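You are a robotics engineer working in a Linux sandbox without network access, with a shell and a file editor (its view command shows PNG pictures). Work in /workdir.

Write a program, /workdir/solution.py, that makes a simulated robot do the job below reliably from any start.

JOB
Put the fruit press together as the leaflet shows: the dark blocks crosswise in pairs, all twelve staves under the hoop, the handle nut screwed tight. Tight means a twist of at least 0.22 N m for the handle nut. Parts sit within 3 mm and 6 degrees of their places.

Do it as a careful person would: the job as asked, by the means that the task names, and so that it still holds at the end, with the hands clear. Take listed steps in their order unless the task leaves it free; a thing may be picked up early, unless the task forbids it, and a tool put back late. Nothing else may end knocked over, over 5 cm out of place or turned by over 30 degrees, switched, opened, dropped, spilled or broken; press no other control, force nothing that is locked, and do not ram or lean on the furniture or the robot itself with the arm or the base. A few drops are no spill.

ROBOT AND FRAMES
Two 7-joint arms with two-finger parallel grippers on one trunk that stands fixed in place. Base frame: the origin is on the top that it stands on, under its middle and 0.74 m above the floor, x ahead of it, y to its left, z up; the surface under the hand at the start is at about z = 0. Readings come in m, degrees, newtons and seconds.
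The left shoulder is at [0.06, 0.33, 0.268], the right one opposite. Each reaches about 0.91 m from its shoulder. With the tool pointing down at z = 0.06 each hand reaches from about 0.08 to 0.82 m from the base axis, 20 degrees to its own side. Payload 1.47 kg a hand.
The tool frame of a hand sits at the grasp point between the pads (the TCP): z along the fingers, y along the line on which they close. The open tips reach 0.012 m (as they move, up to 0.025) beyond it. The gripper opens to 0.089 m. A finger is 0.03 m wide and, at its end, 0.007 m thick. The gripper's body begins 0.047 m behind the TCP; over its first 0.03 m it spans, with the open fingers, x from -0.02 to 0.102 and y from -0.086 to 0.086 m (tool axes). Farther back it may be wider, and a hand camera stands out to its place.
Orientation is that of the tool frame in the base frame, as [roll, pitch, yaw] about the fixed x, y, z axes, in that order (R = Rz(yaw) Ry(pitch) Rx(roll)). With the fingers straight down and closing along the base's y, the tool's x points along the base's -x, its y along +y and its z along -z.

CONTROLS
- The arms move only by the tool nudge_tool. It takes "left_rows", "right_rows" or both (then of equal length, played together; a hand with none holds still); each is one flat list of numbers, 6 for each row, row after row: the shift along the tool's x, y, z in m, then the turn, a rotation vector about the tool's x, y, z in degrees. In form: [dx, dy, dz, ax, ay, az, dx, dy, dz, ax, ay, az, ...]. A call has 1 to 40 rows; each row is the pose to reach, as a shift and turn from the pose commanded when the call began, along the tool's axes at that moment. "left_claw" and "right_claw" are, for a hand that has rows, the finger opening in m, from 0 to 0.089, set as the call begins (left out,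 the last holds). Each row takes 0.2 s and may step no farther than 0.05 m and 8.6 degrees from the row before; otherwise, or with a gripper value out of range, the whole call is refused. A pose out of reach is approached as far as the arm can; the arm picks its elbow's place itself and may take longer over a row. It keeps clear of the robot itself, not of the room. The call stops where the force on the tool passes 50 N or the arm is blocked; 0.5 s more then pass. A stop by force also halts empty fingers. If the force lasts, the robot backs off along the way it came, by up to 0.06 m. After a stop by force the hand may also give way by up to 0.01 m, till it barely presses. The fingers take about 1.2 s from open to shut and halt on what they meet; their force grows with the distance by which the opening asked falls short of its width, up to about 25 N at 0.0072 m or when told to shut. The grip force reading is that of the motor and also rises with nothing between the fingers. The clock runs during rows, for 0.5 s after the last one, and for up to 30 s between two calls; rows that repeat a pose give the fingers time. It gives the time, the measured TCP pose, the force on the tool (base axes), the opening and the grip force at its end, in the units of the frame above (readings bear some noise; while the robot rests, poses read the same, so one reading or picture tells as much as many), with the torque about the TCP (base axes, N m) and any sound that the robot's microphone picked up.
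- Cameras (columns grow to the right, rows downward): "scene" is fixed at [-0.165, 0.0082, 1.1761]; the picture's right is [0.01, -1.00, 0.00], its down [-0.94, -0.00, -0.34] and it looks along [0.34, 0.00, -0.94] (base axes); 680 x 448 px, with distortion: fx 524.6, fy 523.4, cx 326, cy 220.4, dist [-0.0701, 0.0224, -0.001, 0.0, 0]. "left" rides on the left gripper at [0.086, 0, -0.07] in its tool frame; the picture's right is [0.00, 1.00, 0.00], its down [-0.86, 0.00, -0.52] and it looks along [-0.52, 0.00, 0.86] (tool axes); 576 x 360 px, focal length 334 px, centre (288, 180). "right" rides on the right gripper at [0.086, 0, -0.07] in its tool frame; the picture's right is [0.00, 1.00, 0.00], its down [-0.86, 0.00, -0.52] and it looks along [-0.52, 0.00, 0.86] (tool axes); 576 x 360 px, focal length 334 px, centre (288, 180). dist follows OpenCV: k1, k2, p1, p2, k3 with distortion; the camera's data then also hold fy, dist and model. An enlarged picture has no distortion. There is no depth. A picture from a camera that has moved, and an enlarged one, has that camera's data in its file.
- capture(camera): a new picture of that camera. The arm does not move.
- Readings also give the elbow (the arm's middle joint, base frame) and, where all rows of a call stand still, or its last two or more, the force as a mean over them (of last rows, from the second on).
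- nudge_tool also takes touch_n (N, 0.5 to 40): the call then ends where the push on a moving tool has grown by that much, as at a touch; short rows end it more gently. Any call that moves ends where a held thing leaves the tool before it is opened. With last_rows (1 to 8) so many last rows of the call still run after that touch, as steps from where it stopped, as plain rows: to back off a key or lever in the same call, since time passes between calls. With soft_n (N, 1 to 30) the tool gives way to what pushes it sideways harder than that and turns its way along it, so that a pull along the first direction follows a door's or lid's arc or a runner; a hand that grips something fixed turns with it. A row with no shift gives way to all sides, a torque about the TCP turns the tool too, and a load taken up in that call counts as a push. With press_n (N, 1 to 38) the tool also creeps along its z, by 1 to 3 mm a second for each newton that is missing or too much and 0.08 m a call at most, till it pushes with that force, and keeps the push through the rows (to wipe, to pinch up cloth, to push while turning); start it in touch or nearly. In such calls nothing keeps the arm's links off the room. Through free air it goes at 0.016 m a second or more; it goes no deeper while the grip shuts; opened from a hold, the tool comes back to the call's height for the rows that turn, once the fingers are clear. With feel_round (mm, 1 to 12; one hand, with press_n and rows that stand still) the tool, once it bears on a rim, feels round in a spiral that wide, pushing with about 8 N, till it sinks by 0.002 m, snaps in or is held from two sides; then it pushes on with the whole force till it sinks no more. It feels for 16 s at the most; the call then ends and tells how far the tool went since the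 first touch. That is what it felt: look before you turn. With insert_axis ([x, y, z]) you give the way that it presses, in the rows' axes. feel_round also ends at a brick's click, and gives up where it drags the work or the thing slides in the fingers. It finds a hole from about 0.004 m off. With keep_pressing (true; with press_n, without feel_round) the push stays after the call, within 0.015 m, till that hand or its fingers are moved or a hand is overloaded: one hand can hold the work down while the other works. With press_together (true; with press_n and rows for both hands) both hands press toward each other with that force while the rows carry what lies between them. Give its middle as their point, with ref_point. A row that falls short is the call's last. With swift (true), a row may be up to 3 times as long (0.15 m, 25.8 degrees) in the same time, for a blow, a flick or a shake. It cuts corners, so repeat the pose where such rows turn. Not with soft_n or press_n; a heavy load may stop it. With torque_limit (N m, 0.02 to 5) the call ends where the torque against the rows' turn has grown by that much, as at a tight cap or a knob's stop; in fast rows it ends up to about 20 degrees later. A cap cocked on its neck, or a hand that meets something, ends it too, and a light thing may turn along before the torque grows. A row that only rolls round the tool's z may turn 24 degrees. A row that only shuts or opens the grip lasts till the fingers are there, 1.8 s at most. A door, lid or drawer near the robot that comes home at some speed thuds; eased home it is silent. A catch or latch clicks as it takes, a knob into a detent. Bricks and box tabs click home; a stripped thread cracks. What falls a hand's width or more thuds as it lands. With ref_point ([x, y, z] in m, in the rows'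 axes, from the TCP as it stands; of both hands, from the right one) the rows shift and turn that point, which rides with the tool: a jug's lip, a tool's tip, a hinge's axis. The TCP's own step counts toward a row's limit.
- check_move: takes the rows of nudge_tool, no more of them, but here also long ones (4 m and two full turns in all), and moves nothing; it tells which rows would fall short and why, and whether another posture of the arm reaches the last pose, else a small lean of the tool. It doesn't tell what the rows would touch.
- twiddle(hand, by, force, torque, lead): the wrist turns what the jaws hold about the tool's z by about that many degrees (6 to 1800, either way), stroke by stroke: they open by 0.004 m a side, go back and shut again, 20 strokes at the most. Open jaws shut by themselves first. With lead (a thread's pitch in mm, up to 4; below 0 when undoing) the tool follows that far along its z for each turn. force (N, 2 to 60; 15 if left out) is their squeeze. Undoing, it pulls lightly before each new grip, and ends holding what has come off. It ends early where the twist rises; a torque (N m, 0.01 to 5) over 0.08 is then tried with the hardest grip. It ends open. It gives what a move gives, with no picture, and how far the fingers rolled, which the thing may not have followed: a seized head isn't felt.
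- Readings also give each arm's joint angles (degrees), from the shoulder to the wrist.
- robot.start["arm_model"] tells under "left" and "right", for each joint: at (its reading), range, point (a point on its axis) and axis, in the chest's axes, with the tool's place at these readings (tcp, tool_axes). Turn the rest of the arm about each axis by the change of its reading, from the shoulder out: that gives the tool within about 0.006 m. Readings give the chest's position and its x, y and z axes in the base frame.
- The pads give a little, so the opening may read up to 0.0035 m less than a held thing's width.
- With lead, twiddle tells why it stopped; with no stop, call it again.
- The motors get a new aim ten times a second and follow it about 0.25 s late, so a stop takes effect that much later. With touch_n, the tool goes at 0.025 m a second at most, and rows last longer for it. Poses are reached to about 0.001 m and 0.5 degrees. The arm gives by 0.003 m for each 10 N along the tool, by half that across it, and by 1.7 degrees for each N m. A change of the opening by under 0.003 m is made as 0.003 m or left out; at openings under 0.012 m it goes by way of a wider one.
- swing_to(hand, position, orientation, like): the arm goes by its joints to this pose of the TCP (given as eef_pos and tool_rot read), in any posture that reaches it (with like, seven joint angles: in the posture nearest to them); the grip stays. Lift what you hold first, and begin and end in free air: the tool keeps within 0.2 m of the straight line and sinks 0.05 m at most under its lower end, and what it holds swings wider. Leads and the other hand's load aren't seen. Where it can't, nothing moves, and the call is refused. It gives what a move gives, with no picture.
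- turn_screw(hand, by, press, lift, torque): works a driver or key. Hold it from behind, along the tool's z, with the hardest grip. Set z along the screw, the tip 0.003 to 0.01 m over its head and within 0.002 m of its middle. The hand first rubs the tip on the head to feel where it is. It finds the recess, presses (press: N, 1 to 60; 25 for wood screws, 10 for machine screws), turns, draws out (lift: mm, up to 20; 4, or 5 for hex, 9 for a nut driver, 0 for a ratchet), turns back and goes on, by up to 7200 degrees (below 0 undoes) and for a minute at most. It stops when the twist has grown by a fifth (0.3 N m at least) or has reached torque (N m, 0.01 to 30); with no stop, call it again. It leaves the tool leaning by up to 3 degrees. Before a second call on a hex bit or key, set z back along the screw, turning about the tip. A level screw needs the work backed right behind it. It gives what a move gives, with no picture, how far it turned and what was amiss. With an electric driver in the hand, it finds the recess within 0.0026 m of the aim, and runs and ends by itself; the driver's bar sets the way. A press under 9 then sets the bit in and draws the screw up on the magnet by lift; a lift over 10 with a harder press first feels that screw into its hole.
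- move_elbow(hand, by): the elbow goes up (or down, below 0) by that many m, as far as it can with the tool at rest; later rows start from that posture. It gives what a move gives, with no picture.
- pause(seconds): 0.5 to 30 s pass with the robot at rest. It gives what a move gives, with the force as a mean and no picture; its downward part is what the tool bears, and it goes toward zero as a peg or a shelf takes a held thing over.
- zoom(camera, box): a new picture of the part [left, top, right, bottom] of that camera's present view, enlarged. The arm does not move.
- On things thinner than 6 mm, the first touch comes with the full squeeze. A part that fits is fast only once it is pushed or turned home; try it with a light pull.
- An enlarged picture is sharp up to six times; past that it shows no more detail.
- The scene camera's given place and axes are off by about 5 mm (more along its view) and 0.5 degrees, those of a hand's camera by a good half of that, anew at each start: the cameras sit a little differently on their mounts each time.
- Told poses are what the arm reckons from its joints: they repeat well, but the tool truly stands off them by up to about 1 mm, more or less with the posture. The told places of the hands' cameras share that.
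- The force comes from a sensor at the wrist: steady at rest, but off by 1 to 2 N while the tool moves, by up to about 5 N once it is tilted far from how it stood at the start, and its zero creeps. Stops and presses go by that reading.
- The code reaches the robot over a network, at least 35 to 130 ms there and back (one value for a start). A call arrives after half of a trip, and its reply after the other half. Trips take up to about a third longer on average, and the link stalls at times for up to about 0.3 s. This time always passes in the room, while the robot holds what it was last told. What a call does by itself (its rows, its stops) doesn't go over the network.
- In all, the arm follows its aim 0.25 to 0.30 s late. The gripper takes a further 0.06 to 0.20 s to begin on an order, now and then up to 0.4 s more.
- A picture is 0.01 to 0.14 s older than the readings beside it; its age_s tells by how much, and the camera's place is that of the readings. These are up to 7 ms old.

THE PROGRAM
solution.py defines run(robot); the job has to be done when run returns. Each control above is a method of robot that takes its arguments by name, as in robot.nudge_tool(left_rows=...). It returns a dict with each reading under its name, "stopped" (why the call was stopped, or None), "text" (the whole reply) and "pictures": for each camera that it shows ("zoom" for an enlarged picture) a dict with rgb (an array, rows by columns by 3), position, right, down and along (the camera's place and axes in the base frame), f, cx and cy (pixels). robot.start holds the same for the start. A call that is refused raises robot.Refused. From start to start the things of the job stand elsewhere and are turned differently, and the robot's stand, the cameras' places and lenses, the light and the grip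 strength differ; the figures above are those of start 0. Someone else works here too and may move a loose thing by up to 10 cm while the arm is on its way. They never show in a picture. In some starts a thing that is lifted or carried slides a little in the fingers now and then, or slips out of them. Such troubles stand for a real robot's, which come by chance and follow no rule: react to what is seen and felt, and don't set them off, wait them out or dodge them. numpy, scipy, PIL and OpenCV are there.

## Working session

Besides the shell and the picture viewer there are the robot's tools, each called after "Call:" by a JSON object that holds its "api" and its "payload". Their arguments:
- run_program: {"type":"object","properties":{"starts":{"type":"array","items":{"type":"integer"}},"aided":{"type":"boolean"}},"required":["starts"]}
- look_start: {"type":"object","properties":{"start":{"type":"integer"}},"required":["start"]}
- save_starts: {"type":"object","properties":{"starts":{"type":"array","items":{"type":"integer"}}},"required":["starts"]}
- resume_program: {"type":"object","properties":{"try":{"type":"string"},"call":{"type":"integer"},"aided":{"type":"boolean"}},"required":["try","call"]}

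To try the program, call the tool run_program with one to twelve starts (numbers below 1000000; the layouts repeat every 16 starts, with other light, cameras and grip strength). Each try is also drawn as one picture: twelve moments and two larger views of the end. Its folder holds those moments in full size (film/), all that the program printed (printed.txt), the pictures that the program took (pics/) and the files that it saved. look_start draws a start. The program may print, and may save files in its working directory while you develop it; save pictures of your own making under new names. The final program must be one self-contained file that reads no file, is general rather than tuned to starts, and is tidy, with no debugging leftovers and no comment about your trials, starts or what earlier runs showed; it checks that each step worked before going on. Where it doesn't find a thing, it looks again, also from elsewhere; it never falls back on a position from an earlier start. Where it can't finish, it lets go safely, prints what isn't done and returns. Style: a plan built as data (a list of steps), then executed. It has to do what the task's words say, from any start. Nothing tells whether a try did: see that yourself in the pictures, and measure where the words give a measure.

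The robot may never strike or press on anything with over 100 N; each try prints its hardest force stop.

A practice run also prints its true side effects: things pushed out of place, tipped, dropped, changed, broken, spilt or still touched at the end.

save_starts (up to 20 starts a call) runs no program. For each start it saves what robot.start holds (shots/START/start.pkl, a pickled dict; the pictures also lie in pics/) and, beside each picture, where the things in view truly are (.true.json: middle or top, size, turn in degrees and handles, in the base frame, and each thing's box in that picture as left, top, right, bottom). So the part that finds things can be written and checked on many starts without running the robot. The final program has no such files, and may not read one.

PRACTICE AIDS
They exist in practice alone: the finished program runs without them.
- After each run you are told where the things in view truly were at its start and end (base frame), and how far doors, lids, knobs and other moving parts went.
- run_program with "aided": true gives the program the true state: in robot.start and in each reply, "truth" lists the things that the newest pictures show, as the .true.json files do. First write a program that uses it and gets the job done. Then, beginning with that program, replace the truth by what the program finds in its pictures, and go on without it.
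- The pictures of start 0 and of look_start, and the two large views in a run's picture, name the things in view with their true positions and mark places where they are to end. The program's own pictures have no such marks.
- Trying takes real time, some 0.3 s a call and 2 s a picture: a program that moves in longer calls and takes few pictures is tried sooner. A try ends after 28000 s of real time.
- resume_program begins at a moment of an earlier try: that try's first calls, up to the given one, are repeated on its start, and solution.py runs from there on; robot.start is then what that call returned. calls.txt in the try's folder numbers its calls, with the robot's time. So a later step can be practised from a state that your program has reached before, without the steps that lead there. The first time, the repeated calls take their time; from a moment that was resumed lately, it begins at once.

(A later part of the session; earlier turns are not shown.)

```bash
cd /workdir; cat src/30_arm* src/40_rig*
```

```text
# ---------------------------------------------------------------- arms and grippers

WIDE_OPEN = 0.089
CAMERA_TILT = 31.05
CAMERA_MOUNT = shift(0.086, 0, -0.07) @ turn(y=-CAMERA_TILT) @ turn(z=90)
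# Capsules of the right arm when it stands straight, from the shoulder: link, one end, other end, radius.
LINKS = [
    (0, (0, 0, -0.268), (0, 0, 0), 0.055),
    (1, (0, 0, 0), (0, 0.08, 0), 0.05),
    (2, (0, 0.085, 0), (0, 0.085, 0.11), 0.045),
    (2, (0, 0.08, 0.11), (0, 0, 0.11), 0.052),
    (2, (0, 0, 0.11), (0, 0, 0.2), 0.05),
    (3, (0, 0, 0.2), (0.0525, 0.015, 0.293), 0.052),
    (3, (0.0525, 0.015, 0.293), (0.0525, -0.075, 0.293), 0.047),
    (4, (0.0525, -0.08, 0.293), (-0.025, -0.08, 0.375), 0.045),
    (4, (-0.025, -0.075, 0.375), (-0.025, 0, 0.375), 0.047),
    (4, (-0.025, 0, 0.375), (-0.025, 0, 0.5), 0.045),
    (5, (-0.025, 0, 0.5), (-0.025, -0.065, 0.59), 0.035),
    (5, (-0.025, -0.06, 0.6355), (-0.025, 0.01, 0.6355), 0.043),
    (6, (-0.025, 0, 0.6355), (-0.101, 0, 0.62), 0.046),
    (6, (-0.101, 0, 0.61), (-0.101, 0, 0.72), 0.044)]


def tip_reach(opening):
    """How far the finger tips stand beyond the TCP."""
    return np.sqrt(0.055 ** 2 - (opening / 2 - 0.008) ** 2) - 0.030


def finger_shape(opening):
    tip, half = tip_reach(opening), opening / 2
    return Shape("fingers", 360, [solid for side in (-1, 1) for solid in (
        box(about(0.032), (side * half, side * (half + 0.007)), (tip - 0.042, tip)),
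        box(about(0.022), (side * half, side * (half + 0.014)), (tip - 0.05, tip - 0.0125)))])


def gripper_balls(opening):
    """Balls (x, y, z, radius) in the tool frame that fill the gripper and its camera."""
    tip, half = tip_reach(opening), opening / 2
    corner = [np.interp(opening, (0.009, 0.022, 0.05, 0.089), values)
              for values in ((0.046, 0.052, 0.064, 0.076), (-0.049, -0.050, -0.057, -0.071))]
    side = [(x, half + 0.0035, tip - 0.003 - back, 0.0035)
            for x in np.linspace(-0.013, 0.013, 5) for back in (0, 0.009, 0.018, 0.03)]
    side += [(x, half + 0.007, tip - back, 0.0065) for x in (-0.004, 0.004) for back in (0.018, 0.028, 0.038)]
    side += [(0, y, z, 0.011) for y, z in np.linspace((half + 0.008, tip - 0.047), corner, 4)]
    side += [(x, y, -0.053, 0.007) for x in (-0.016, 0.016) for y in (0.005, 0.018, 0.031, 0.044)]
    side += [(0, 0.029, -0.072, 0.025), (0, 0.022, -0.103, 0.032), (0, 0.012, -0.14, 0.04)]
    middle = [(0.084, 0, -0.086, 0.019), (0.099, 0, -0.078, 0.018), (0.045, 0, -0.117, 0.016),
              (0.064, 0, -0.103, 0.016), (-0.042, 0, -0.10, 0.026)]
    return np.vstack([side, np.array(side) * (1, -1, 1, 1), middle])


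class Arm:
    """Kinematics of one arm. Every method takes and gives many postures at once."""

    def __init__(self, model, chest, hand):
        self.at, self.range = np.array(model["at"]), np.array(model["range"])
        self.axes, self.points = unit(np.array(model["axis"])), np.array(model["point"]) + chest
        self.shoulder = self.points[0]
        self.mirror = -1 if hand == "left" else 1
        self.tool = shift(*(np.array(model["tcp"]) + chest))
        self.tool[:3, :3] = Rotation.from_matrix(np.transpose(model["tool_axes"])).as_matrix()
        straight = self.links(np.zeros((1, 7)))[0]
        balls = [(link, carry(inverse(straight[link]), centre * (1, self.mirror, 1) + self.shoulder), radius)
                 for link, one, other, radius in LINKS for centre in spaced(one, other, 0.04)]
        self.ball_links, self.ball_centres, self.radii = map(np.array, zip(*balls))

    def links(self, postures):
        poses = np.tile(np.eye(4), (len(postures), 8, 1, 1))
        for joint, (axis, point) in enumerate(zip(self.axes, self.points)):
            angle = np.radians(postures[:, joint] - self.at[joint])[:, None, None]
            cross = np.cross(np.eye(3), axis)
            step = poses[:, joint + 1]
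            step[:, :3, :3] += np.sin(angle) * cross + (1 - np.cos(angle)) * (cross @ cross)
            step[:, :3, 3] = point - step[:, :3, :3] @ point
            poses[:, joint + 1] = poses[:, joint] @ step
        return poses

    def tool_poses(self, postures):
        return self.links(postures)[:, 7] @ self.tool

    def balls(self, postures):
        poses = self.links(postures)[:, self.ball_links]
        return np.einsum("nkij,kj->nki", poses[..., :3, :3], self.ball_centres) + poses[..., :3, 3]

    def joints(self, links):
        """Points on the joints' axes, and these axes."""
        turned = links[:, :7, :3, :3]
        return (np.einsum("nkij,kj->nki", turned, self.points) + links[:, :7, :3, 3],
                np.einsum("nkij,kj->nki", turned, self.axes))

    def solve(self, pose, postures, rounds=8, locked=()):
        """The postures moved till the tool is at the pose, and which of them got there."""
        postures = np.array(postures, float)
        for _ in range(rounds):
            links = self.links(postures)
            tool = links[:, 7] @ self.tool
            points, axes = self.joints(links)
            jacobian = np.concatenate([np.cross(axes, tool[:, None, :3, 3] - points), 0.3 * axes], 2)
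            jacobian[:, list(locked)] = 0
            twist = Rotation.from_matrix(pose[:3, :3] @ tool[:, :3, :3].transpose(0, 2, 1)).as_rotvec()
            error = np.concatenate([pose[:3, 3] - tool[:, :3, 3], 0.3 * twist], 1)
            normal = jacobian.transpose(0, 2, 1) @ jacobian + 1e-4 * np.eye(6)
            step = (jacobian @ np.linalg.solve(normal, error[..., None]))[..., 0]
            postures += np.degrees(step / np.maximum(1, 2 * np.abs(step).max(1, keepdims=True)))
        return postures, np.linalg.norm(error, axis=1) < 5e-4

    def postures(self, pose):
        """Postures that reach the pose, spread over the elbow's circle."""
        x, y, _ = pose[:3, 3] - self.shoulder
        bearing = self.mirror * np.degrees(np.arctan2(y, x))
        seeds = [(bearing - roll, pitch, roll, 110, 0, 80, 0) for roll in range(-135, 136, 15) for pitch in (-30, 20)]
        postures, reached = self.solve(pose, seeds, 25, locked=[2])
        postures = (postures + 180) % 360 - 180
        return postures[reached & (self.leeway(postures) > 0)]

    def leeway(self, postures):
        """How far the joints stay from their limits, and the elbow from being straight."""
        limits = np.minimum(postures - self.range[:, 0], self.range[:, 1] - postures).min(1)
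        return np.minimum(limits, postures[:, 3] - 25)

    def swivel(self, postures):
        """How far the elbow is turned away from its highest place."""
        points, _ = self.joints(self.links(postures))
        line = unit(points[:, 5] - self.shoulder)
        elbow, up = unit(np.cross(line, points[:, 3] - self.shoulder)), unit(np.cross(line, (0, 0, 1)))
        return np.degrees(np.arccos(np.clip((elbow * up).sum(1), -1, 1)))


# ---------------------------------------------------------------- moving

Route = namedtuple("Route", "cost hand poses posture")
Load = namedtuple("Load", "thing in_hand width")


class Rig:
    """The robot, with what is known of the room around it."""

    def __init__(self, robot):
        self.robot, self.state = robot, robot.start
        chest = np.array(self.state["chest position"])
        self.arms = {hand: Arm(self.state["arm_model"][hand], chest, hand) for hand in HANDS}
        self.things = [Thing(CAMERA_POLE, np.eye(4))]
        self.load = dict.fromkeys(HANDS)
        self.camera_error = {hand: np.eye(4) for hand in HANDS}
        self.table_colour = {}
        right = self.arms["right"]
        self.side_wall = min(-0.46, (right.balls(self.posture("right")[None])[..., 1] - right.radii).min() - 0.01)
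        self.far_wall = 0.72
        self.ground = 0.0

    def command(self, control, **arguments):
        try:
            reply = getattr(self.robot, control)(**arguments)
        except self.robot.Refused as refusal:
            raise Trouble(f"{control} was refused: {refusal}") from refusal
        if "left_eef_pos" in reply:
            self.state = reply
        for hand, load in self.load.items():
            if load and (self.opening(hand) < load.width - 0.004 or "left the tool" in (reply.get("stopped") or "")):
                self.load[hand], load.thing.pose = None, self.pose(hand) @ load.in_hand
                raise Trouble(f"the {load.thing.shape.name} slipped out of the fingers")
        return reply

    def pose(self, hand):
        pose = shift(*self.state[hand + "_eef_pos"])
        pose[:3, :3] = Rotation.from_euler("xyz", self.state[hand + "_tool_rot"], degrees=True).as_matrix()
        return pose

    def posture(self, hand):
        return np.array(self.state[hand + "_joint angles"])

    def opening(self, hand):
        return float(np.clip(self.state[hand + "_opening"], 0, WIDE_OPEN))

    def force(self, hand):
        return np.array(self.state[hand + "_contact_force"])

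    def other(self, hand):
        return HANDS[1 - HANDS.index(hand)]

    def body(self, hand, posture=None):
        """Centres and radii of the balls that fill an arm and its gripper, as they stand or in a posture."""
        arm, gripper = self.arms[hand], gripper_balls(self.opening(hand))
        postures = np.array([self.posture(hand) if posture is None else posture])
        centres = np.vstack([arm.balls(postures)[0], carry(arm.tool_poses(postures)[0], gripper[:, :3])])
        return centres, np.r_[arm.radii, gripper[:, 3]]

    def room_gaps(self, centres, radii, spare=()):
        """How far balls stay from the table, the walls and the known things."""
        gaps = np.min([centres[..., 2] - self.ground, centres[..., 1] - self.side_wall,
                       self.far_wall - centres[..., 0]], axis=0) - radii
        for thing in self.things:
            if thing not in spare:
                gaps = np.minimum(gaps, thing.gaps(centres, radii))
        return gaps

    def hand_gap(self, pose, opening, spare=()):
        balls = gripper_balls(opening)
        return self.room_gaps(carry(pose, balls[:, :3]), balls[:, 3], spare).min()

    def clearance(self, hand, postures, with_hand=True, other_posture=None):
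        """For each posture, the least gap between this arm and anything else."""
        def gaps_to(balls, sizes, others, other_sizes):
            return (np.linalg.norm(balls[:, :, None] - others[..., None, :, :], axis=-1)
                    - sizes[:, None] - other_sizes).min((1, 2))

        arm, load = self.arms[hand], self.load[hand]
        links, moving = arm.balls(postures), arm.ball_links >= 2
        tools = arm.tool_poses(postures)
        balls = gripper_balls(self.opening(hand))
        if not with_hand:
            balls = balls[balls[:, 3] > 0.015]
        elif load:
            balls = np.vstack([balls, np.pad(carry(load.in_hand, load.thing.shape.skin), ((0, 0), (0, 1)))])
        end = np.einsum("nij,kj->nki", tools[:, :3, :3], balls[:, :3]) + tools[:, None, :3, 3]
        centres, radii = np.hstack([links[:, moving], end]), np.r_[arm.radii[moving], balls[:, 3]]
        count = len(radii) if with_hand else moving.sum()
        gaps = self.room_gaps(centres[:, :count], radii[:count], [load.thing] if load else []).min(1)
        wrist, trunk = arm.ball_links >= 5, arm.ball_links <= 2
        gaps = np.minimum(gaps, gaps_to(np.hstack([links[:, wrist], end]), np.r_[arm.radii[wrist], balls[:, 3]],
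                                        links[:, trunk], arm.radii[trunk]))
        others, sizes = self.body(self.other(hand), other_posture)
        return np.minimum(gaps, gaps_to(centres, radii, others[sizes > 0.01], sizes[sizes > 0.01]) - 0.015)

    def route(self, hand, poses, other_posture=None):
        """The best posture at the first pose from which the arm can go on through the others."""
        arm = self.arms[hand]
        postures = arm.postures(poses[-1])
        costs = np.zeros(len(postures))
        for pose in reversed(poses):
            if len(postures):
                postures, reached = arm.solve(pose, postures)
                leeway, gap = arm.leeway(postures), self.clearance(hand, postures, False, other_posture)
                costs = np.maximum(costs, 0.01 * arm.swivel(postures) + 0.06 * np.maximum(20 - leeway, 0)
                                   + 40 * np.maximum(0.05 - gap, 0) + 0.03 * np.maximum(25 - postures[:, 5], 0)
                                   + 0.01 * np.maximum(np.abs(postures[:, 2]) - 60, 0))
                good = reached & (leeway > 4) & (gap > 0.012)
                postures, costs = postures[good], costs[good]
        if not len(postures):
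            return None
        change = np.abs(postures - self.posture(hand))
        costs += 0.003 * change[:, :6].max(1) + 0.001 * change[:, 6]
        return Route(costs.min(), hand, poses, postures[costs.argmin()])

    def way_to(self, hand, goal):
        """Postures between which the arm can swing freely from where it is to the goal."""
        arm, start = self.arms[hand], self.posture(hand)
        ends = np.minimum(self.clearance(hand, np.array([start, goal])) - 0.004, 0.025)

        def free(stops):
            path = np.vstack([spaced(one, other, 5) for one, other in zip(stops, stops[1:])])
            from_ends = np.linalg.norm(path[:, None] - [start, goal], axis=2)
            needed = np.minimum((ends + 0.0008 * from_ends).min(1), 0.025)
            return all((self.clearance(hand, path[part::3]) > needed[part::3]).all() for part in range(min(3, len(path))))

        if free([start, goal]):
            return [goal]
        both = np.array([start, goal])
        for height in (0.06, 0.12, 0.2):
            lifted = [arm.solve(raised(pose, height), [posture])[0][0] for pose, posture in zip(arm.tool_poses(both), both)]
            if arm.leeway(np.array(lifted)).min() > 3 and free([start, *lifted, goal]):
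                return [*lifted, goal]
        chance = np.random.default_rng(0)
        middles = start + (goal - start) * chance.uniform(0.2, 0.8, (400, 1)) + chance.normal(0, 30, (400, 7))
        middles = middles[arm.leeway(middles) > 5]
        middles = middles[(arm.tool_poses(middles)[:, 2, 2] < -0.3) & (self.clearance(hand, middles) > 0.04)]
        for middle in sorted(middles, key=lambda stop: np.linalg.norm(stop - both, axis=1).sum())[:60]:
            if free([start, middle, goal]):
                return [middle, goal]
        raise Trouble(f"no free way for the {hand} arm")

    def swing(self, hand, goal, pose=None):
        """Go by the joints, in pieces so short that the tool stays near a straight line."""
        arm, start = self.arms[hand], self.posture(hand)
        tools = arm.tool_poses(np.linspace(start, goal, 11))
        track = tools[:, :3, 3]
        bulge = np.linalg.norm(track - np.linspace(track[0], track[-1], 11), axis=1).max()
        if bulge > 0.15 or track[:, 2].min() < track[[0, -1], 2].min() - 0.03:
            self.swing(hand, (start + goal) / 2)
            return self.swing(hand, goal, pose)
        pose = tools[-1] if pose is None else pose
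        angles = Rotation.from_matrix(pose[:3, :3]).as_euler("xyz", degrees=True)
        reply = self.command("swing_to", hand=hand, position=pose[:3, 3].tolist(),
                             orientation=angles.tolist(), like=goal.tolist())
        if reply["stopped"]:
            raise Trouble(f"the {hand} arm was stopped: {reply['stopped']}")

    def travel(self, route):
        """Go to the first pose of a route."""
        if route is None:
            raise Trouble("out of reach")
        *stops, goal = self.way_to(route.hand, route.posture)
        for stop in stops:
            self.swing(route.hand, stop)
        self.swing(route.hand, goal, route.poses[0])

    def slide(self, hand, pose, step=0.025, **options):
        """Move the tool straight to the pose, and tell why it stopped, if it did."""
        twist = twist_of(inverse(self.pose(hand)) @ pose)
        distance, angle = apart(self.pose(hand), pose)
        count = min(39, int(max(distance / step, angle / 6)) + 1)
        rows = [twist * min(1, row / count) for row in range(1, count + 2)]
        return self.command("nudge_tool", **{hand + "_rows": np.ravel(rows).tolist()}, **options)["stopped"]

    def glide(self, hand, pose, **options):
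        """Slide where nothing should be in the way."""
        stopped = self.slide(hand, pose, **options)
        if stopped:
            raise Trouble(f"the {hand} hand met something: {stopped}")

    def settle(self, hand, pose):
        """Glide to the pose and take out what error is left."""
        for _ in range(3):
            self.glide(hand, pose)
            distance, angle = apart(self.pose(hand), pose)
            if distance < 0.0005 and angle < 0.3:
                break

    def claw(self, hand, opening):
        """Set the fingers and give the opening that they reach."""
        self.command("nudge_tool", **{hand + "_rows": [0.0] * 12, hand + "_claw": float(opening)})
        return self.opening(hand)

    def picture(self, hand, middle=None, radius=None):
        """A view from a hand's camera, enlarged about a ball if one is given."""
        plain = self.robot.start["pictures"][hand]
        height, width = plain["rgb"].shape[:2]
        if middle is not None:
            x, y, depth = carry(inverse(self.pose(hand) @ CAMERA_MOUNT @ self.camera_error[hand]), middle)
            half = max(plain["f"] * radius / max(depth, 0.01) * np.hypot(1, y / depth), height / 8) / height * np.array([width, height])
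            if half[1] < 0.45 * height:
                centre = np.clip(plain["f"] * np.array([x, y]) / depth + (plain["cx"], plain["cy"]), half, (width, height) - half)
                reply = self.command("zoom", camera=hand, box=np.r_[centre - half, centre + half].round().tolist())
                return View(self, hand, reply["pictures"]["zoom"])
        return View(self, hand, self.command("capture", camera=hand)["pictures"][hand])
```

```bash
cd /workdir; cat src/50_view*
```

```text
# ---------------------------------------------------------------- seeing

Outline = namedtuple("Outline", "points directions share")
Match = namedtuple("Match", "pose edges colour share")


def ramp(values, none, full):
    return np.clip((values - none) / (full - none), 0, 1)


class View:
    """One picture of a hand's camera, with what stood in its way."""

    def __init__(self, rig, hand, picture):
        self.rig, self.hand, self.tool = rig, hand, rig.pose(hand)
        self.told = shift(*picture["position"])
        self.told[:3, :3] = Rotation.from_matrix(np.transpose([picture[axis] for axis in ("right", "down", "along")])).as_matrix()
        self.focal, self.centre = picture["f"], np.array([picture["cx"], picture["cy"]]) - 0.5
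        self.rgb = picture["rgb"].astype(np.float32)
        self.size = np.array(self.rgb.shape[1::-1])
        self.level = cv2.GaussianBlur(np.sqrt(self.rgb + 10), (0, 0), 0.8)
        along = cv2.blur(self.level, (1, 5))
        self.faint = max(0.12, 3 * float(np.median(np.linalg.norm(along[:, 2:] - along[:, :-2], axis=2))))
        self.fingers = Thing(finger_shape(rig.opening(hand)), self.tool)
        arm = rig.arms[hand]
        lower = arm.ball_links <= 4
        centres, radii = rig.body(rig.other(hand))
        self.ball_centres = np.vstack([arm.balls(rig.posture(hand)[None])[0, lower], centres[radii > 0.006]])
        self.ball_radii = np.r_[arm.radii[lower], radii[radii > 0.006]]
        self.colours = {}

    @property
    def camera(self):
        return self.told @ self.rig.camera_error[self.hand]

    @property
    def eye(self):
        return self.camera[:3, 3]

    def flatten(self, local):
        return self.focal * local[..., :2] / np.maximum(local[..., 2:], 1e-3) + self.centre

    def project(self, points):
        return self.flatten(carry(inverse(self.camera), points))

    def on_plane(self, pixels, height):
        """Where the pixels' rays meet a level plane."""
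        rays = np.c_[(pixels - self.centre) / self.focal, np.ones(len(pixels))] @ self.camera[:3, :3].T
        return self.eye + rays * ((height - self.eye[2]) / np.minimum(rays[:, 2:], -0.05))

    def pixel_size(self, point):
        return np.linalg.norm(point - self.eye) / self.focal

    def frames(self, pixels):
        return ((pixels > 3) & (pixels < self.size - 4)).all(-1)

    def shows(self, points, others=()):
        """Which points lie in the picture with nothing known before them."""
        eye, shown = self.eye, self.frames(self.project(points))
        if shown.any():
            ways, balls = points[shown] - eye, self.ball_centres - eye
            lengths = (ways ** 2).sum(1)[:, None]
            along = np.clip(ways @ balls.T / lengths, 0, 1)
            clear = ((balls ** 2).sum(1) - 2 * along * (ways @ balls.T) + along ** 2 * lengths > self.ball_radii ** 2).all(1)
            near = eye + ways - 0.003 * unit(ways)
            for thing in (self.fingers, *others):
                clear &= ~thing.hides(eye, near, 0.001)
            shown[shown] = clear
        return shown

    def own_edges(self, thing, pixels_apart):
        """The edges that a thing turns to the camera."""
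        eye, step = carry(inverse(thing.pose), self.eye), pixels_apart * self.pixel_size(thing.middle)
        points, directions = map(np.vstack, zip(*[solid.edges(eye, step) for solid in thing.shape.solids if solid.drawn]))
        points, directions = carry(thing.pose, points), directions @ thing.pose[:3, :3].T
        across = np.linalg.norm(np.cross(directions, unit(points - self.eye)), axis=1) > 0.25
        seen = across & ~thing.hides(self.eye, points, -0.0002)
        return points[seen], directions[seen]

    def outline(self, thing, others=()):
        points, directions = self.own_edges(thing, 5)
        shown = self.shows(points, [other for other in others if other is not thing])
        return Outline(points[shown], directions[shown], shown.mean() if len(shown) else 0)

    def sample(self, image, pixels):
        flat = pixels.reshape(len(pixels), -1, 2).astype(np.float32)
        values = cv2.remap(image, flat, None, cv2.INTER_LINEAR, borderMode=cv2.BORDER_REPLICATE)
        return values.reshape(pixels.shape[:-1] + image.shape[2:])

    def nearest_edges(self, outline, reach):
        """For each point: its pixel, the normal there, and how far along it the picture has an edge (or nan)."""
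        pixels = self.project(outline.points)
        along = unit(self.project(outline.points + 1e-4 * outline.directions) - pixels)
        normals = along[:, ::-1] * (1, -1)
        steps = np.arange(-np.ceil(reach) - 2, np.ceil(reach) + 3)
        grid = pixels[:, None, None] + steps[:, None, None] * normals[:, None, None] + np.arange(-2, 3)[:, None] * along[:, None, None]
        profile = self.sample(self.level, grid).mean(2)
        strength = np.linalg.norm(profile[:, 2:] - profile[:, :-2], axis=2)
        before, here, after = strength[:, :-2], strength[:, 1:-1], strength[:, 2:]
        offsets = steps[2:-2] + 0.5 * (before - after) / np.minimum(before - 2 * here + after, -1e-6)
        peaks = (here >= before) & (here > after) & (here > self.faint)
        worth = peaks * np.sqrt(np.minimum(here, 8 * self.faint)) * np.exp(-(steps[2:-2] / reach) ** 2)
        best = np.arange(len(pixels)), worth.argmax(1)
        return pixels, normals, np.where(peaks[best], offsets[best], np.nan)

    def table_pixels(self):
        """The colours that the picture has where the table lies before the robot."""
        points = np.stack(np.meshgrid(spaced(0.05, 0.55, 0.01), spaced(-0.42, 0.42, 0.01), 0.0), -1).reshape(-1, 3)
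        columns, rows = self.project(points[self.shows(points)]).astype(int).T
        return self.rgb[rows, columns]

    def colour(self, name):
        """How well each pixel has a colour, judged against that of the table."""
        if not self.colours:
            light = np.log((cv2.GaussianBlur(self.rgb, (0, 0), 1.0) + 6) / (self.rig.table_colour[self.hand] + 6))
            red, yellow, bright = light[..., 0] - light[..., 1], light[..., 1] - light[..., 2], light.mean(2)
            hue, strength = np.degrees(np.arctan2(yellow, red)), np.hypot(red, yellow)
            grey = ramp(strength, 0.28, 0.18)
            self.colours = {
                "red": ramp(np.abs(hue + 12), 28, 20) * ramp(strength, 0.07, 0.13),
                "dark": ramp(np.abs(hue - 29), 26, 19) * ramp(strength, 0.05, 0.1) * ramp(bright, 0.1, -0.15),
                "oak": ramp(np.abs(hue - 60), 20, 13) * ramp(strength, 0.15, 0.25),
                "black": grey * ramp(bright, -0.35, -0.7),
                "steel": grey}
        return self.colours[name]

    def unblocked(self, others):
        """The mask of the pixels that look on the table past all that is known."""
        grid = np.stack(np.meshgrid(*[np.arange(2, side, 4) for side in self.size]), -1)
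        points = self.on_plane(grid.reshape(-1, 2), 0.01)
        return cv2.resize(self.shows(points, others).reshape(grid.shape[:2]).astype(np.float32), tuple(self.size))

    @cached_property
    def edge_maps(self):
        """For six directions, how well an edge with that normal lies near each pixel."""
        size = self.pixel_size(self.on_plane(self.centre[None], 0)[0])
        level = cv2.GaussianBlur(self.level, (0, 0), max(0.3, 0.0005 / size))
        across, down = (cv2.Sobel(level, -1, *order) * max(1, 0.0005 / size) / 4 for order in ((1, 0), (0, 1)))
        whole = np.sqrt((across ** 2 + down ** 2).sum(2))
        brush = cv2.getStructuringElement(cv2.MORPH_ELLIPSE, (2 * int(0.002 / size + 0.5) + 1,) * 2)
        maps = []
        for angle in np.radians(np.arange(0, 180, 30)):
            part = np.linalg.norm(across * np.cos(angle) + down * np.sin(angle), axis=2).astype(np.float32)
            edge = ramp(part, self.faint, 3 * self.faint) * (part > 0.9 * whole)
            maps.append(cv2.GaussianBlur(cv2.dilate(edge, brush), (0, 0), 0.001 / size) - 0.3)
        return np.array(maps)

    def support(self, maps, points, directions):
        """The edge maps' values for edges through points; rows of points share their directions."""
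        pixels, first = self.project(points), points.reshape(-1, *directions.shape)[0]
        along = self.project(first + 1e-4 * directions) - self.project(first)
        bins = np.round(np.degrees(np.arctan2(along[:, 0], -along[:, 1])) / 30).astype(int) % 6
        columns, rows = np.moveaxis(np.clip(pixels + 0.5, 0, self.size - 1).astype(int), -1, 0)
        return maps[bins, rows, columns] * self.frames(pixels)


def adjust(shape, views, poses_of, spread, reaches, others=(), seen=None):
    """The values for which poses_of(values), one pose for each view, lays the shape's edges on the pictures'.

    Edges are first sought about the poses in seen, where these are given.
    """
    spread = np.array(spread, float)
    values = np.zeros(len(spread))
    for reach in reaches:
        pairs = []
        for index, (view, pose) in enumerate(zip(views, seen or poses_of(values * spread))):
            thing = Thing(shape, pose)
            outline = view.outline(thing, others)
            if len(outline.points):
                span = max(2, reach / view.pixel_size(thing.middle))
                pixels, normals, offsets = view.nearest_edges(outline, span)
                good = ~np.isnan(offsets)
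                pairs.append((index, inverse(view.camera), carry(inverse(pose), outline.points[good]),
                              (pixels + normals * offsets[:, None])[good], normals[good] / (0.3 * span)))
        if not pairs:
            break

        def misses(trial):
            poses = poses_of(trial * spread)
            return np.concatenate([((views[index].flatten(carry(back @ poses[index], points)) - pixels) * normals).sum(1)
                                   for index, back, points, pixels, normals in pairs])

        now = misses(values)
        slopes = np.transpose([(misses(values + 0.01 * step) - now) / 0.01 for step in np.eye(len(values))])
        change = np.zeros(len(values))
        for softness in (100, 3, 2, 1, 1):
            weighted = slopes.T * 0.25 / (1 + ((now + slopes @ change) / softness) ** 2) ** 1.5
            change = -np.linalg.solve(weighted @ slopes + np.eye(len(values)), weighted @ now + values)
        values, seen = values + change, None
    return values * spread


def judge(thing, view, others=()):
    """How well a view bears out a thing: the shares of its edges and its colours that are there, and of it that shows."""
    others = [other for other in others if other is not thing]
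    outline = view.outline(thing, others)
    if len(outline.points) < 8:
        return Match(thing.pose, 0.0, 0.0, 0.0)
    near = max(1.2, 0.0008 / view.pixel_size(thing.middle))
    edges = np.mean(np.abs(view.nearest_edges(outline, 1.5 * near)[2]) < near)
    tints = []
    for colour, core in thing.shape.cores.items():
        points = carry(thing.pose, core)
        points = points[view.shows(points, others)]
        if len(points):
            tints.append(view.sample(view.colour(colour), view.project(points)[:, None]).mean())
    return Match(thing.pose, edges, min(tints, default=1.0), outline.share)


def refit(thing, view, spread, reaches, others=(), axes=np.eye(4)):
    """Fit a thing to a view; spread tells how far it may shift and turn along the axes."""
    others = [other for other in others if other is not thing]
    hinge = shift(*thing.middle)
    hinge[:3, :3] = axes[:3, :3]
    rest = inverse(hinge) @ thing.pose
    twist = adjust(thing.shape, [view], lambda twist: [hinge @ pose_of(twist) @ rest], spread, reaches, others)
    return judge(Thing(thing.shape, hinge @ pose_of(twist) @ rest), view, others)


def hunt(view, shape, poses, others, area, most=6):
    """Places in a view where a thing may lie in one of the poses, shifted over an area; the likeliest first."""
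    corners = view.on_plane(np.array([(0, 0), (0, 1), (1, 0), (1, 1)]) * view.size, 0)[:, :2]
    low, high = np.maximum(corners.min(0) - shape.radius, area[0]), np.minimum(corners.max(0) + shape.radius, area[1])
    step = max(0.004, shape.radius / 35)
    spots = np.stack(np.meshgrid(np.arange(low[0], high[0], step), np.arange(low[1], high[1], step), 0.0), -1).reshape(-1, 3)
    if not len(spots):
        return []
    free = view.unblocked(others)
    maps, found = view.edge_maps * free, []
    colour, core = next(iter(shape.cores.items()), (None, None))
    if colour:
        core, tint = core[::max(1, len(core) // 10)], view.colour(colour) * free
        size = view.pixel_size(view.on_plane(view.centre[None], 0)[0])
        close = cv2.distanceTransform((tint < 0.5).astype(np.uint8), cv2.DIST_L2, 3) < (0.004 + np.ptp(core, axis=0).max() / 2) / size
        middles = view.project(spots + carry(poses[0], shape.middle))
        spots, middles = spots[view.frames(middles)], middles[view.frames(middles)].astype(int)
        spots = spots[close[middles[:, 1], middles[:, 0]]]
    for pose in poses:
        places, tints = spots, np.ones(len(spots))
        if colour:
            columns, rows = np.clip(view.project(spots[:, None] + carry(pose, core)), 0, view.size - 1).astype(int).T
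            tints = tint[rows, columns].mean(0)
            places, tints = spots[tints > 0.45], tints[tints > 0.45]
        cells = np.floor(places[:, :2] / (0.08 + shape.radius)) @ (1, 1000)
        for cell in np.unique(cells):
            inside = places[cells == cell]
            middle = inside.mean(0)
            points, directions = view.own_edges(Thing(shape, shift(*middle) @ pose), max(5, 0.1 * shape.radius / view.pixel_size(middle)))
            if len(points):
                scores = view.support(maps, points - middle + inside[:, None], directions).mean(1) + 0.2 * (tints[cells == cell] - 1)
                found += [(scores[index], shift(*inside[index]) @ pose) for index in np.argsort(-scores)[:4] if scores[index] > 0.05]
    chosen = []
    for _, pose in sorted(found, key=lambda pair: -pair[0]):
        if all(np.linalg.norm(carry(pose, shape.middle) - carry(other, shape.middle)) > 0.6 * shape.radius for other in chosen):
            chosen.append(pose)
            if len(chosen) == most:
                break
    return chosen


def table_edge(views, axis, places, along, length, others):
    """The first of the places on an axis where a straight edge of some length crosses the table's plane, or None."""
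    points = np.zeros((len(places), len(along), 3))
    points[..., axis], points[..., 1 - axis] = places[:, None], along
    directions = np.tile(np.eye(3)[1 - axis], (len(along), 1))
    edges = []
    for view in views:
        shown = view.shows(points.reshape(-1, 3), others).reshape(points.shape[:2])
        there = (view.support(view.edge_maps, points, directions) > 0.15) & shown
        long_enough = (there.sum(1) * (along[1] - along[0]) > length) & (there.sum(1) > 0.85 * shown.sum(1))
        edges += list(np.flatnonzero(long_enough)[:1])
    return places[min(edges)] if edges else None
```

```bash
cd /workdir; cat src/60_room*
```

```text
# ---------------------------------------------------------------- knowing the table

STOCK = ((FULL_RACK, 2), (DISC, 1), (HOOP, 1), (COLLAR, 1), (BLOCK, 4), (NUT, 1))
LYING = {BLOCK: [shift(-BLOCK_HEIGHT / 2, 0, 0.011) @ ALONG_X],
         STAVE: [shift(-STAVE_LENGTH / 2, 0, 0.005) @ ALONG_X, shift(-STAVE_LENGTH / 2, 0, 0.014) @ ALONG_X @ turn(z=90)],
         NUT: [shift(-HUB_HEIGHT / 2, 0, HUB_RADIUS) @ ALONG_X]}
FIRST_LOOKS = (("left", 0.42, 0.42), ("right", 0.42, -0.05), ("right", 0.2, -0.12), ("right", 0.36, -0.5),
               ("left", 0.15, 0.15), ("left", 0.4, 0.15))
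FURTHER_LOOKS = [("left" if y > 0 else "right", x, y) for y in (0.55, -0.4, 0.25, -0.15, -0.7, 0.02, 0.8) for x in (0.25, 0.55, 0.05)]
ON_TABLE = (0.01, 0.01, 0.0002, 0.1, 0.1, 10)
UNCALIBRATED = (0.01, 0.01, 0.008, 0.4, 0.4, 3)
FROM_AFAR = (0.005, 0.003, 0.002, 0.002)
FROM_NEAR = (0.005, 0.003, 0.0015, 0.001, 0.0006)


def viewpoint(target, distance, heading, elevation):
    """The tool pose from which the camera looks at a point, so many degrees below the horizon."""
    tool = pointing_down(heading, elevation - 90 + CAMERA_TILT)
    return shift(*(target - carry(tool @ CAMERA_MOUNT, np.array([0, 0, distance])))) @ tool


def resting_poses(shape, fallen=False):
    """The poses, about the origin, in which a thing is laid out on the table, or may lie after a fall."""
    upright = [turn(z=angle) for angle in range(0, shape.period or 1, 6 if shape.radius > 0.08 else 12)]
    lying = [turn(z=angle) @ pose for pose in LYING.get(shape, ()) for angle in range(0, 180 if shape.reversible else 360, 9)]
    return upright + lying if fallen else lying if shape is NUT else upright


def merit(match):
    return match.edges * match.colour * min(1, 0.4 + match.share)


def believable(match, share=0.45):
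    return match.edges > 0.6 and match.colour > 0.6 and match.share > share


def cheapest(routes):
    return min(filter(None, routes), key=lambda route: route.cost, default=None)


class Room:
    """Finds the things on the table and keeps track of them."""

    def __init__(self, rig):
        self.rig, self.things = rig, rig.things
        self.pan = None
        self.seated, self.parking = {}, {}
        self.at_work = None

    def area(self):
        return np.array([(-0.08, self.rig.side_wall - (0.45 if self.pan is None else 0)), (self.rig.far_wall, 1.0)])

    def loose(self, shape):
        return [thing for thing in self.things if thing.shape is shape and thing not in self.seated]

    def move_pan(self, pose):
        self.pan.pose = pose
        for thing, seat in self.seated.items():
            thing.pose = pose @ seat

    def find_parking(self):
        """Choose for each hand a place up on its own side, out of the other's way."""
        rig, middle = self.rig, self.pan.pose[:2, 3]
        for hand, arm in rig.arms.items():
            routes = []
            for x, y, heading in product((0.2, 0.32, 0.44), (0.38, 0.48, 0.58), (0, 90 * arm.mirror, 180)):
                pose = shift(x, middle[1] - arm.mirror * y, 0.38) @ pointing_down(heading)
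                route = rig.route(hand, [pose], np.zeros(7)) if rig.hand_gap(pose, WIDE_OPEN) > 0.04 else None
                if route:
                    nearest = np.linalg.norm(arm.balls(route.posture[None])[0, arm.ball_links > 2, :2] - middle, axis=1).min()
                    routes.append(route._replace(cost=route.cost + 6 * max(0, 0.42 - nearest)))
            if not routes:
                raise Trouble(f"there is no room to park the {hand} arm")
            self.parking[hand] = cheapest(routes)

    def call_on(self, hand):
        """Give a hand the middle of the table."""
        if self.at_work != hand:
            self.rig.travel(self.parking[self.rig.other(hand)])
            self.at_work = hand

    def look(self, hand, target, distance, headings=range(0, 360, 45), elevations=(90, 75, 60), radius=None):
        """A picture of a point from the handiest of several sides."""
        rig, target = self.rig, np.array(target)
        routes = []
        for heading in headings:
            for elevation in elevations:
                pose = viewpoint(target, distance, heading, elevation)
                route = rig.route(hand, [pose]) if rig.hand_gap(pose, rig.opening(hand)) > 0.02 else None
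                routes.append(route and route._replace(cost=route.cost + 0.01 * abs(elevation - elevations[0])))
        rig.travel(cheapest(routes))
        return rig.picture(hand, radius and target, radius)

    def sightings(self, shape, views, poses=None, area=None, spread=ON_TABLE, guesses=(), ignored=()):
        """Believable places of a shape in the views where nothing else is known to be; the best first."""
        others = [thing for thing in self.things if thing.shape is not UNSEEN and thing not in ignored]
        area = self.area() if area is None else area
        matches = [refit(Thing(shape, pose), view, spread, FROM_AFAR, others)
                   for view in views for pose in [*guesses, *hunt(view, shape, poses or resting_poses(shape), others, area)]]
        bases = np.array([arm.shoulder[:2] for arm in self.rig.arms.values()])
        found = []
        for match in sorted(filter(believable, matches), key=merit, reverse=True):
            thing = Thing(shape, match.pose)
            skin = carry(match.pose, shape.skin)
            if (all(np.mean(other.gaps(skin, 0) < -0.002) < 0.1 for other in others)
                    and all(np.linalg.norm(thing.middle - other.middle) > 0.6 * shape.radius for other in found)
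                    and np.linalg.norm(skin[:, None, :2] - bases, axis=2).min() > 0.05):
                found.append(thing)
        return found

    def find_walls(self, views):
        rig, known = self.rig, [thing for thing in self.things if thing.shape is not UNSEEN]
        side = table_edge(views, 1, np.arange(rig.side_wall + 0.02, -1.1, -0.003), spaced(0.1, 0.72, 0.005), 0.2, known)
        far = table_edge(views, 0, np.arange(0.7, 1.1, 0.003), spaced(-0.9, 0.9, 0.005), 0.12, known)
        rig.side_wall = rig.side_wall if side is None else side + 0.005
        rig.far_wall = rig.far_wall if far is None else far - 0.005

    def find_leaflet(self, views):
        """Put the leaflet's stand in the place of the room that was kept free for it."""
        known = [thing for thing in self.things if thing.shape is not UNSEEN]
        spots = np.stack(np.meshgrid(spaced(0.42, 0.72, 0.005), self.pan.pose[1, 3] + spaced(-0.4, 0.4, 0.005), 0.0), -1).reshape(-1, 3)
        points, directions = LEAFLET.solids[0].edges(np.zeros(3), 0.025)
        points, directions = points[::2], directions[::2]
        angles = range(-12, 13, 2)
        scores = np.zeros((len(angles), len(spots)))
        for view in views:
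            maps = view.edge_maps * view.unblocked(known)
            for row, angle in zip(scores, angles):
                row += view.support(maps, carry(turn(z=angle), points) + spots[:, None], carry(turn(z=angle), directions)).mean(1)
        angle, spot = np.unravel_index(scores.argmax(), scores.shape)
        note("leaflet", scores.max())
        if scores.max() > 0.3:
            self.things[:] = known + [Thing(LEAFLET, shift(*spots[spot]) @ turn(z=angles[angle]))]

    def turn_pan(self, shape, views, angles):
        """Turn the pan's frame by that one of the angles at which the views bear out a shape best."""
        poses = [self.pan.pose @ turn(z=angle) for angle in angles]
        others = [thing for thing in self.things if thing.shape not in (shape, UNSEEN)]
        worth = [sum((match.edges - 0.3) * match.share for match in (judge(Thing(shape, pose), view, others) for view in views))
                 for pose in poses]
        note("turn", shape.name, np.round(np.sort(worth)[-3:], 1))
        self.move_pan(poses[np.argmax(worth)])

    def calibrate(self, hand):
        """Learn how the camera sits on its hand from views of the pan from all round."""
        rig, views, seen = self.rig, [], []
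        self.call_on(hand)
        target = carry(self.pan.pose, np.array([0, 0, 0.05]))
        first = heading_of(rig.pose(hand) @ turn(y=180))
        for quarter, distance in enumerate((0.28, 0.28, 0.28, 0.28, 0.38)):
            headings = first + 90 * quarter + np.array([0, -20, 20])
            try:
                view = self.look(hand, target, distance, headings, (85, 75) if quarter == 4 else (62, 75))
            except Trouble:
                continue
            near = self.pan.pose[:2, 3] + [[-0.025], [0.025]]
            matches = [refit(Thing(PAN, pose), view, UNCALIBRATED, (0.003, 0.003, 0.002, 0.001))
                       for height in spaced(-0.015, 0.015, 0.006)
                       for pose in hunt(view, PAN, [shift(z=height) @ turn(z=heading_of(self.pan.pose))], [], near, 1)]
            for match in sorted(filter(believable, matches), key=merit)[-1:]:
                views.append(view)
                seen.append(match.pose)
        if len(views) < 3:
            raise Trouble(f"the {hand} camera did not see the pan from enough sides")

        def pan_pose(values):
            return self.pan.pose @ shift(*values[6:8]) @ turn(z=values[8])

        def poses_of(values):
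            return [view.camera @ inverse(pose_of(values[:6])) @ inverse(view.camera) @ pan_pose(values) for view in views]

        def improve(seen):
            values = adjust(PAN, views, poses_of, (0.004, 0.004, 0.008) + (0.6,) * 3 + (0.02, 0.02, 3), (0.002, 0.0015, 0.001), seen=seen)
            rig.camera_error[hand] = rig.camera_error[hand] @ pose_of(values[:6])
            self.move_pan(pan_pose(values))

        improve(seen)
        self.turn_pan(PAN, views, range(-14, 15, 2))
        improve(None)
        note("calib", hand, len(views), twist_of(rig.camera_error[hand]), self.pan.pose[:2, 3], round(heading_of(self.pan.pose), 1), np.round([judge(self.pan, view).edges for view in views], 2))
        return views

    def count_stock(self, views):
        """Add what the views show of the parts that are still missing, and tell whether all are there."""
        for shape, count in STOCK:
            missing = count - len(self.loose(RACK if shape is FULL_RACK else shape))
            for thing in self.sightings(shape, views)[:missing] if missing else ():
                if shape is FULL_RACK:
                    self.things += [Thing(RACK, thing.pose)] + [Thing(STAVE, thing.pose @ place) for place in RACK_PLACES]
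                else:
                    self.things.append(thing)
        return all(len(self.loose(RACK if shape is FULL_RACK else shape)) == count for shape, count in STOCK)

    def take_stock(self):
        """Find the walls, the pan and all parts, and calibrate both cameras."""
        rig, further = self.rig, iter(FURTHER_LOOKS)
        rig.ground = SPINDLE_TOP
        self.things.append(Thing(UNSEEN, np.eye(4)))
        views = [View(rig, hand, rig.robot.start["pictures"][hand]) for hand in HANDS]

        def overlook(hand, x, y):
            try:
                if self.pan:
                    self.call_on(hand)
                views.append(self.look(hand, (x, y, 0), 0.5, (0, 180, -45, -90, 45, 90) if abs(y) > 0.45 else (0, 180)))
            except Trouble as trouble:
                note(trouble)

        def look_further(what):
            look = next(further, None)
            if look is None:
                raise Trouble(f"could not find {what}")
            overlook(*look)

        for look in FIRST_LOOKS:
            overlook(*look)
        for hand in HANDS:
            rig.table_colour[hand] = np.median(np.vstack([view.table_pixels() for view in views if view.hand == hand]), axis=0)
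        pans = self.sightings(PAN, views[2:], spread=UNCALIBRATED)
        while not pans:
            look_further("the pan")
            pans = self.sightings(PAN, views[-1:], spread=UNCALIBRATED)
        self.pan = Thing(PAN, levelled(pans[0].pose))
        self.things.append(self.pan)
        self.find_walls(views)
        self.find_parking()
        close = self.calibrate("right") + self.calibrate("left")
        self.turn_pan(SPOUT, close, range(0, 360, 30))
        self.find_leaflet(views)
        self.find_walls(views)
        rig.ground = 0.0
        complete = self.count_stock(views)
        while not complete:
            look_further("all parts")
            complete = self.count_stock(views[-1:])
        note("walls", rig.side_wall, rig.far_wall, [(t.shape.name, t.pose[:2, 3].round(3).tolist(), round(heading_of(t.pose))) for t in self.things if t.shape is not STAVE])

    def in_pan(self, thing):
        return np.linalg.norm(thing.middle[:2] - self.pan.pose[:2, 3]) < 0.11

    def group_of(self, thing):
        """The things that stand and move together with this one."""
        if thing is self.pan or thing in self.seated:
            return [self.pan, *self.seated]
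        for rack in self.loose(RACK) if thing.shape is STAVE else ():
            staves = [stave for stave in self.loose(STAVE) if rack.gaps(stave.pose[None, :3, 3], 0)[0] < 0]
            if thing in staves:
                return [rack] + staves
        return [thing]

    def move_group(self, group, pose):
        change = pose @ inverse(group[0].pose)
        for member in group:
            member.pose = change @ member.pose

    def search(self, hand, group, guesses=()):
        """Look about for things that stand together, and give the view that shows them."""
        whole = joined(group)
        spot = whole.middle * (1, 1, 0)
        for distance, headings in ((0.32, range(0, 360, 45)), (0.45, (0, 45, -45)), (0.45, (180, 135, -135)),
                                   (0.4, (90, 45, 135)), (0.4, (-90, -45, -135))):
            try:
                view = self.look(hand, spot, distance, headings)
            except Trouble:
                continue
            found = self.sightings(whole.shape, [view], resting_poses(whole.shape, True), spot[:2] + [[-0.25], [0.25]],
                                   guesses=guesses, ignored=group)
            note("seek", whole.shape.name, [show(one.pose) for one in found], off(group[0]))
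            if found:
                self.move_group(group, found[0].pose)
                return view
        raise Trouble(f"could not find the {whole.shape.name} again")

    def seek(self, hand, thing, guesses=()):
        """Find a thing again that was moved or has fallen, first of all at the poses in guesses."""
        if thing not in self.things:
            self.things.append(thing)
        group = self.group_of(thing)
        if len(group) > 1:
            view = self.search(hand, group)
            if group[0] is self.pan or believable(judge(thing, view, self.things), 0.2):
                return
        self.search(hand, [thing], guesses)

    def free_spots(self, thing):
        """Places on the table with room all round for a thing, the roomiest and nearest first."""
        rig = self.rig
        spots = np.stack(np.meshgrid(spaced(0.14, 0.52, 0.02), self.pan.pose[1, 3] + spaced(-0.5, 0.5, 0.02), 0.02), -1).reshape(-1, 3)
        gaps = np.min([other.gaps(spots, 0.0) for other in self.things if other is not thing] + [spots[:, 1] - rig.side_wall - 0.06]
                      + [np.linalg.norm(spots[:, :2] - arm.shoulder[:2], axis=1) - 0.14 for arm in rig.arms.values()], axis=0)
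        chosen = []
        for index in np.argsort(0.1 * np.linalg.norm(spots - thing.middle, axis=1) - np.minimum(gaps, 0.11)):
            if gaps[index] > thing.shape.radius + 0.01 and all(np.linalg.norm(spots[index] - other) > 0.1 for other in chosen):
                chosen.append(spots[index])
        return [shift(*spot[:2]) for spot in chosen[:6]]
```

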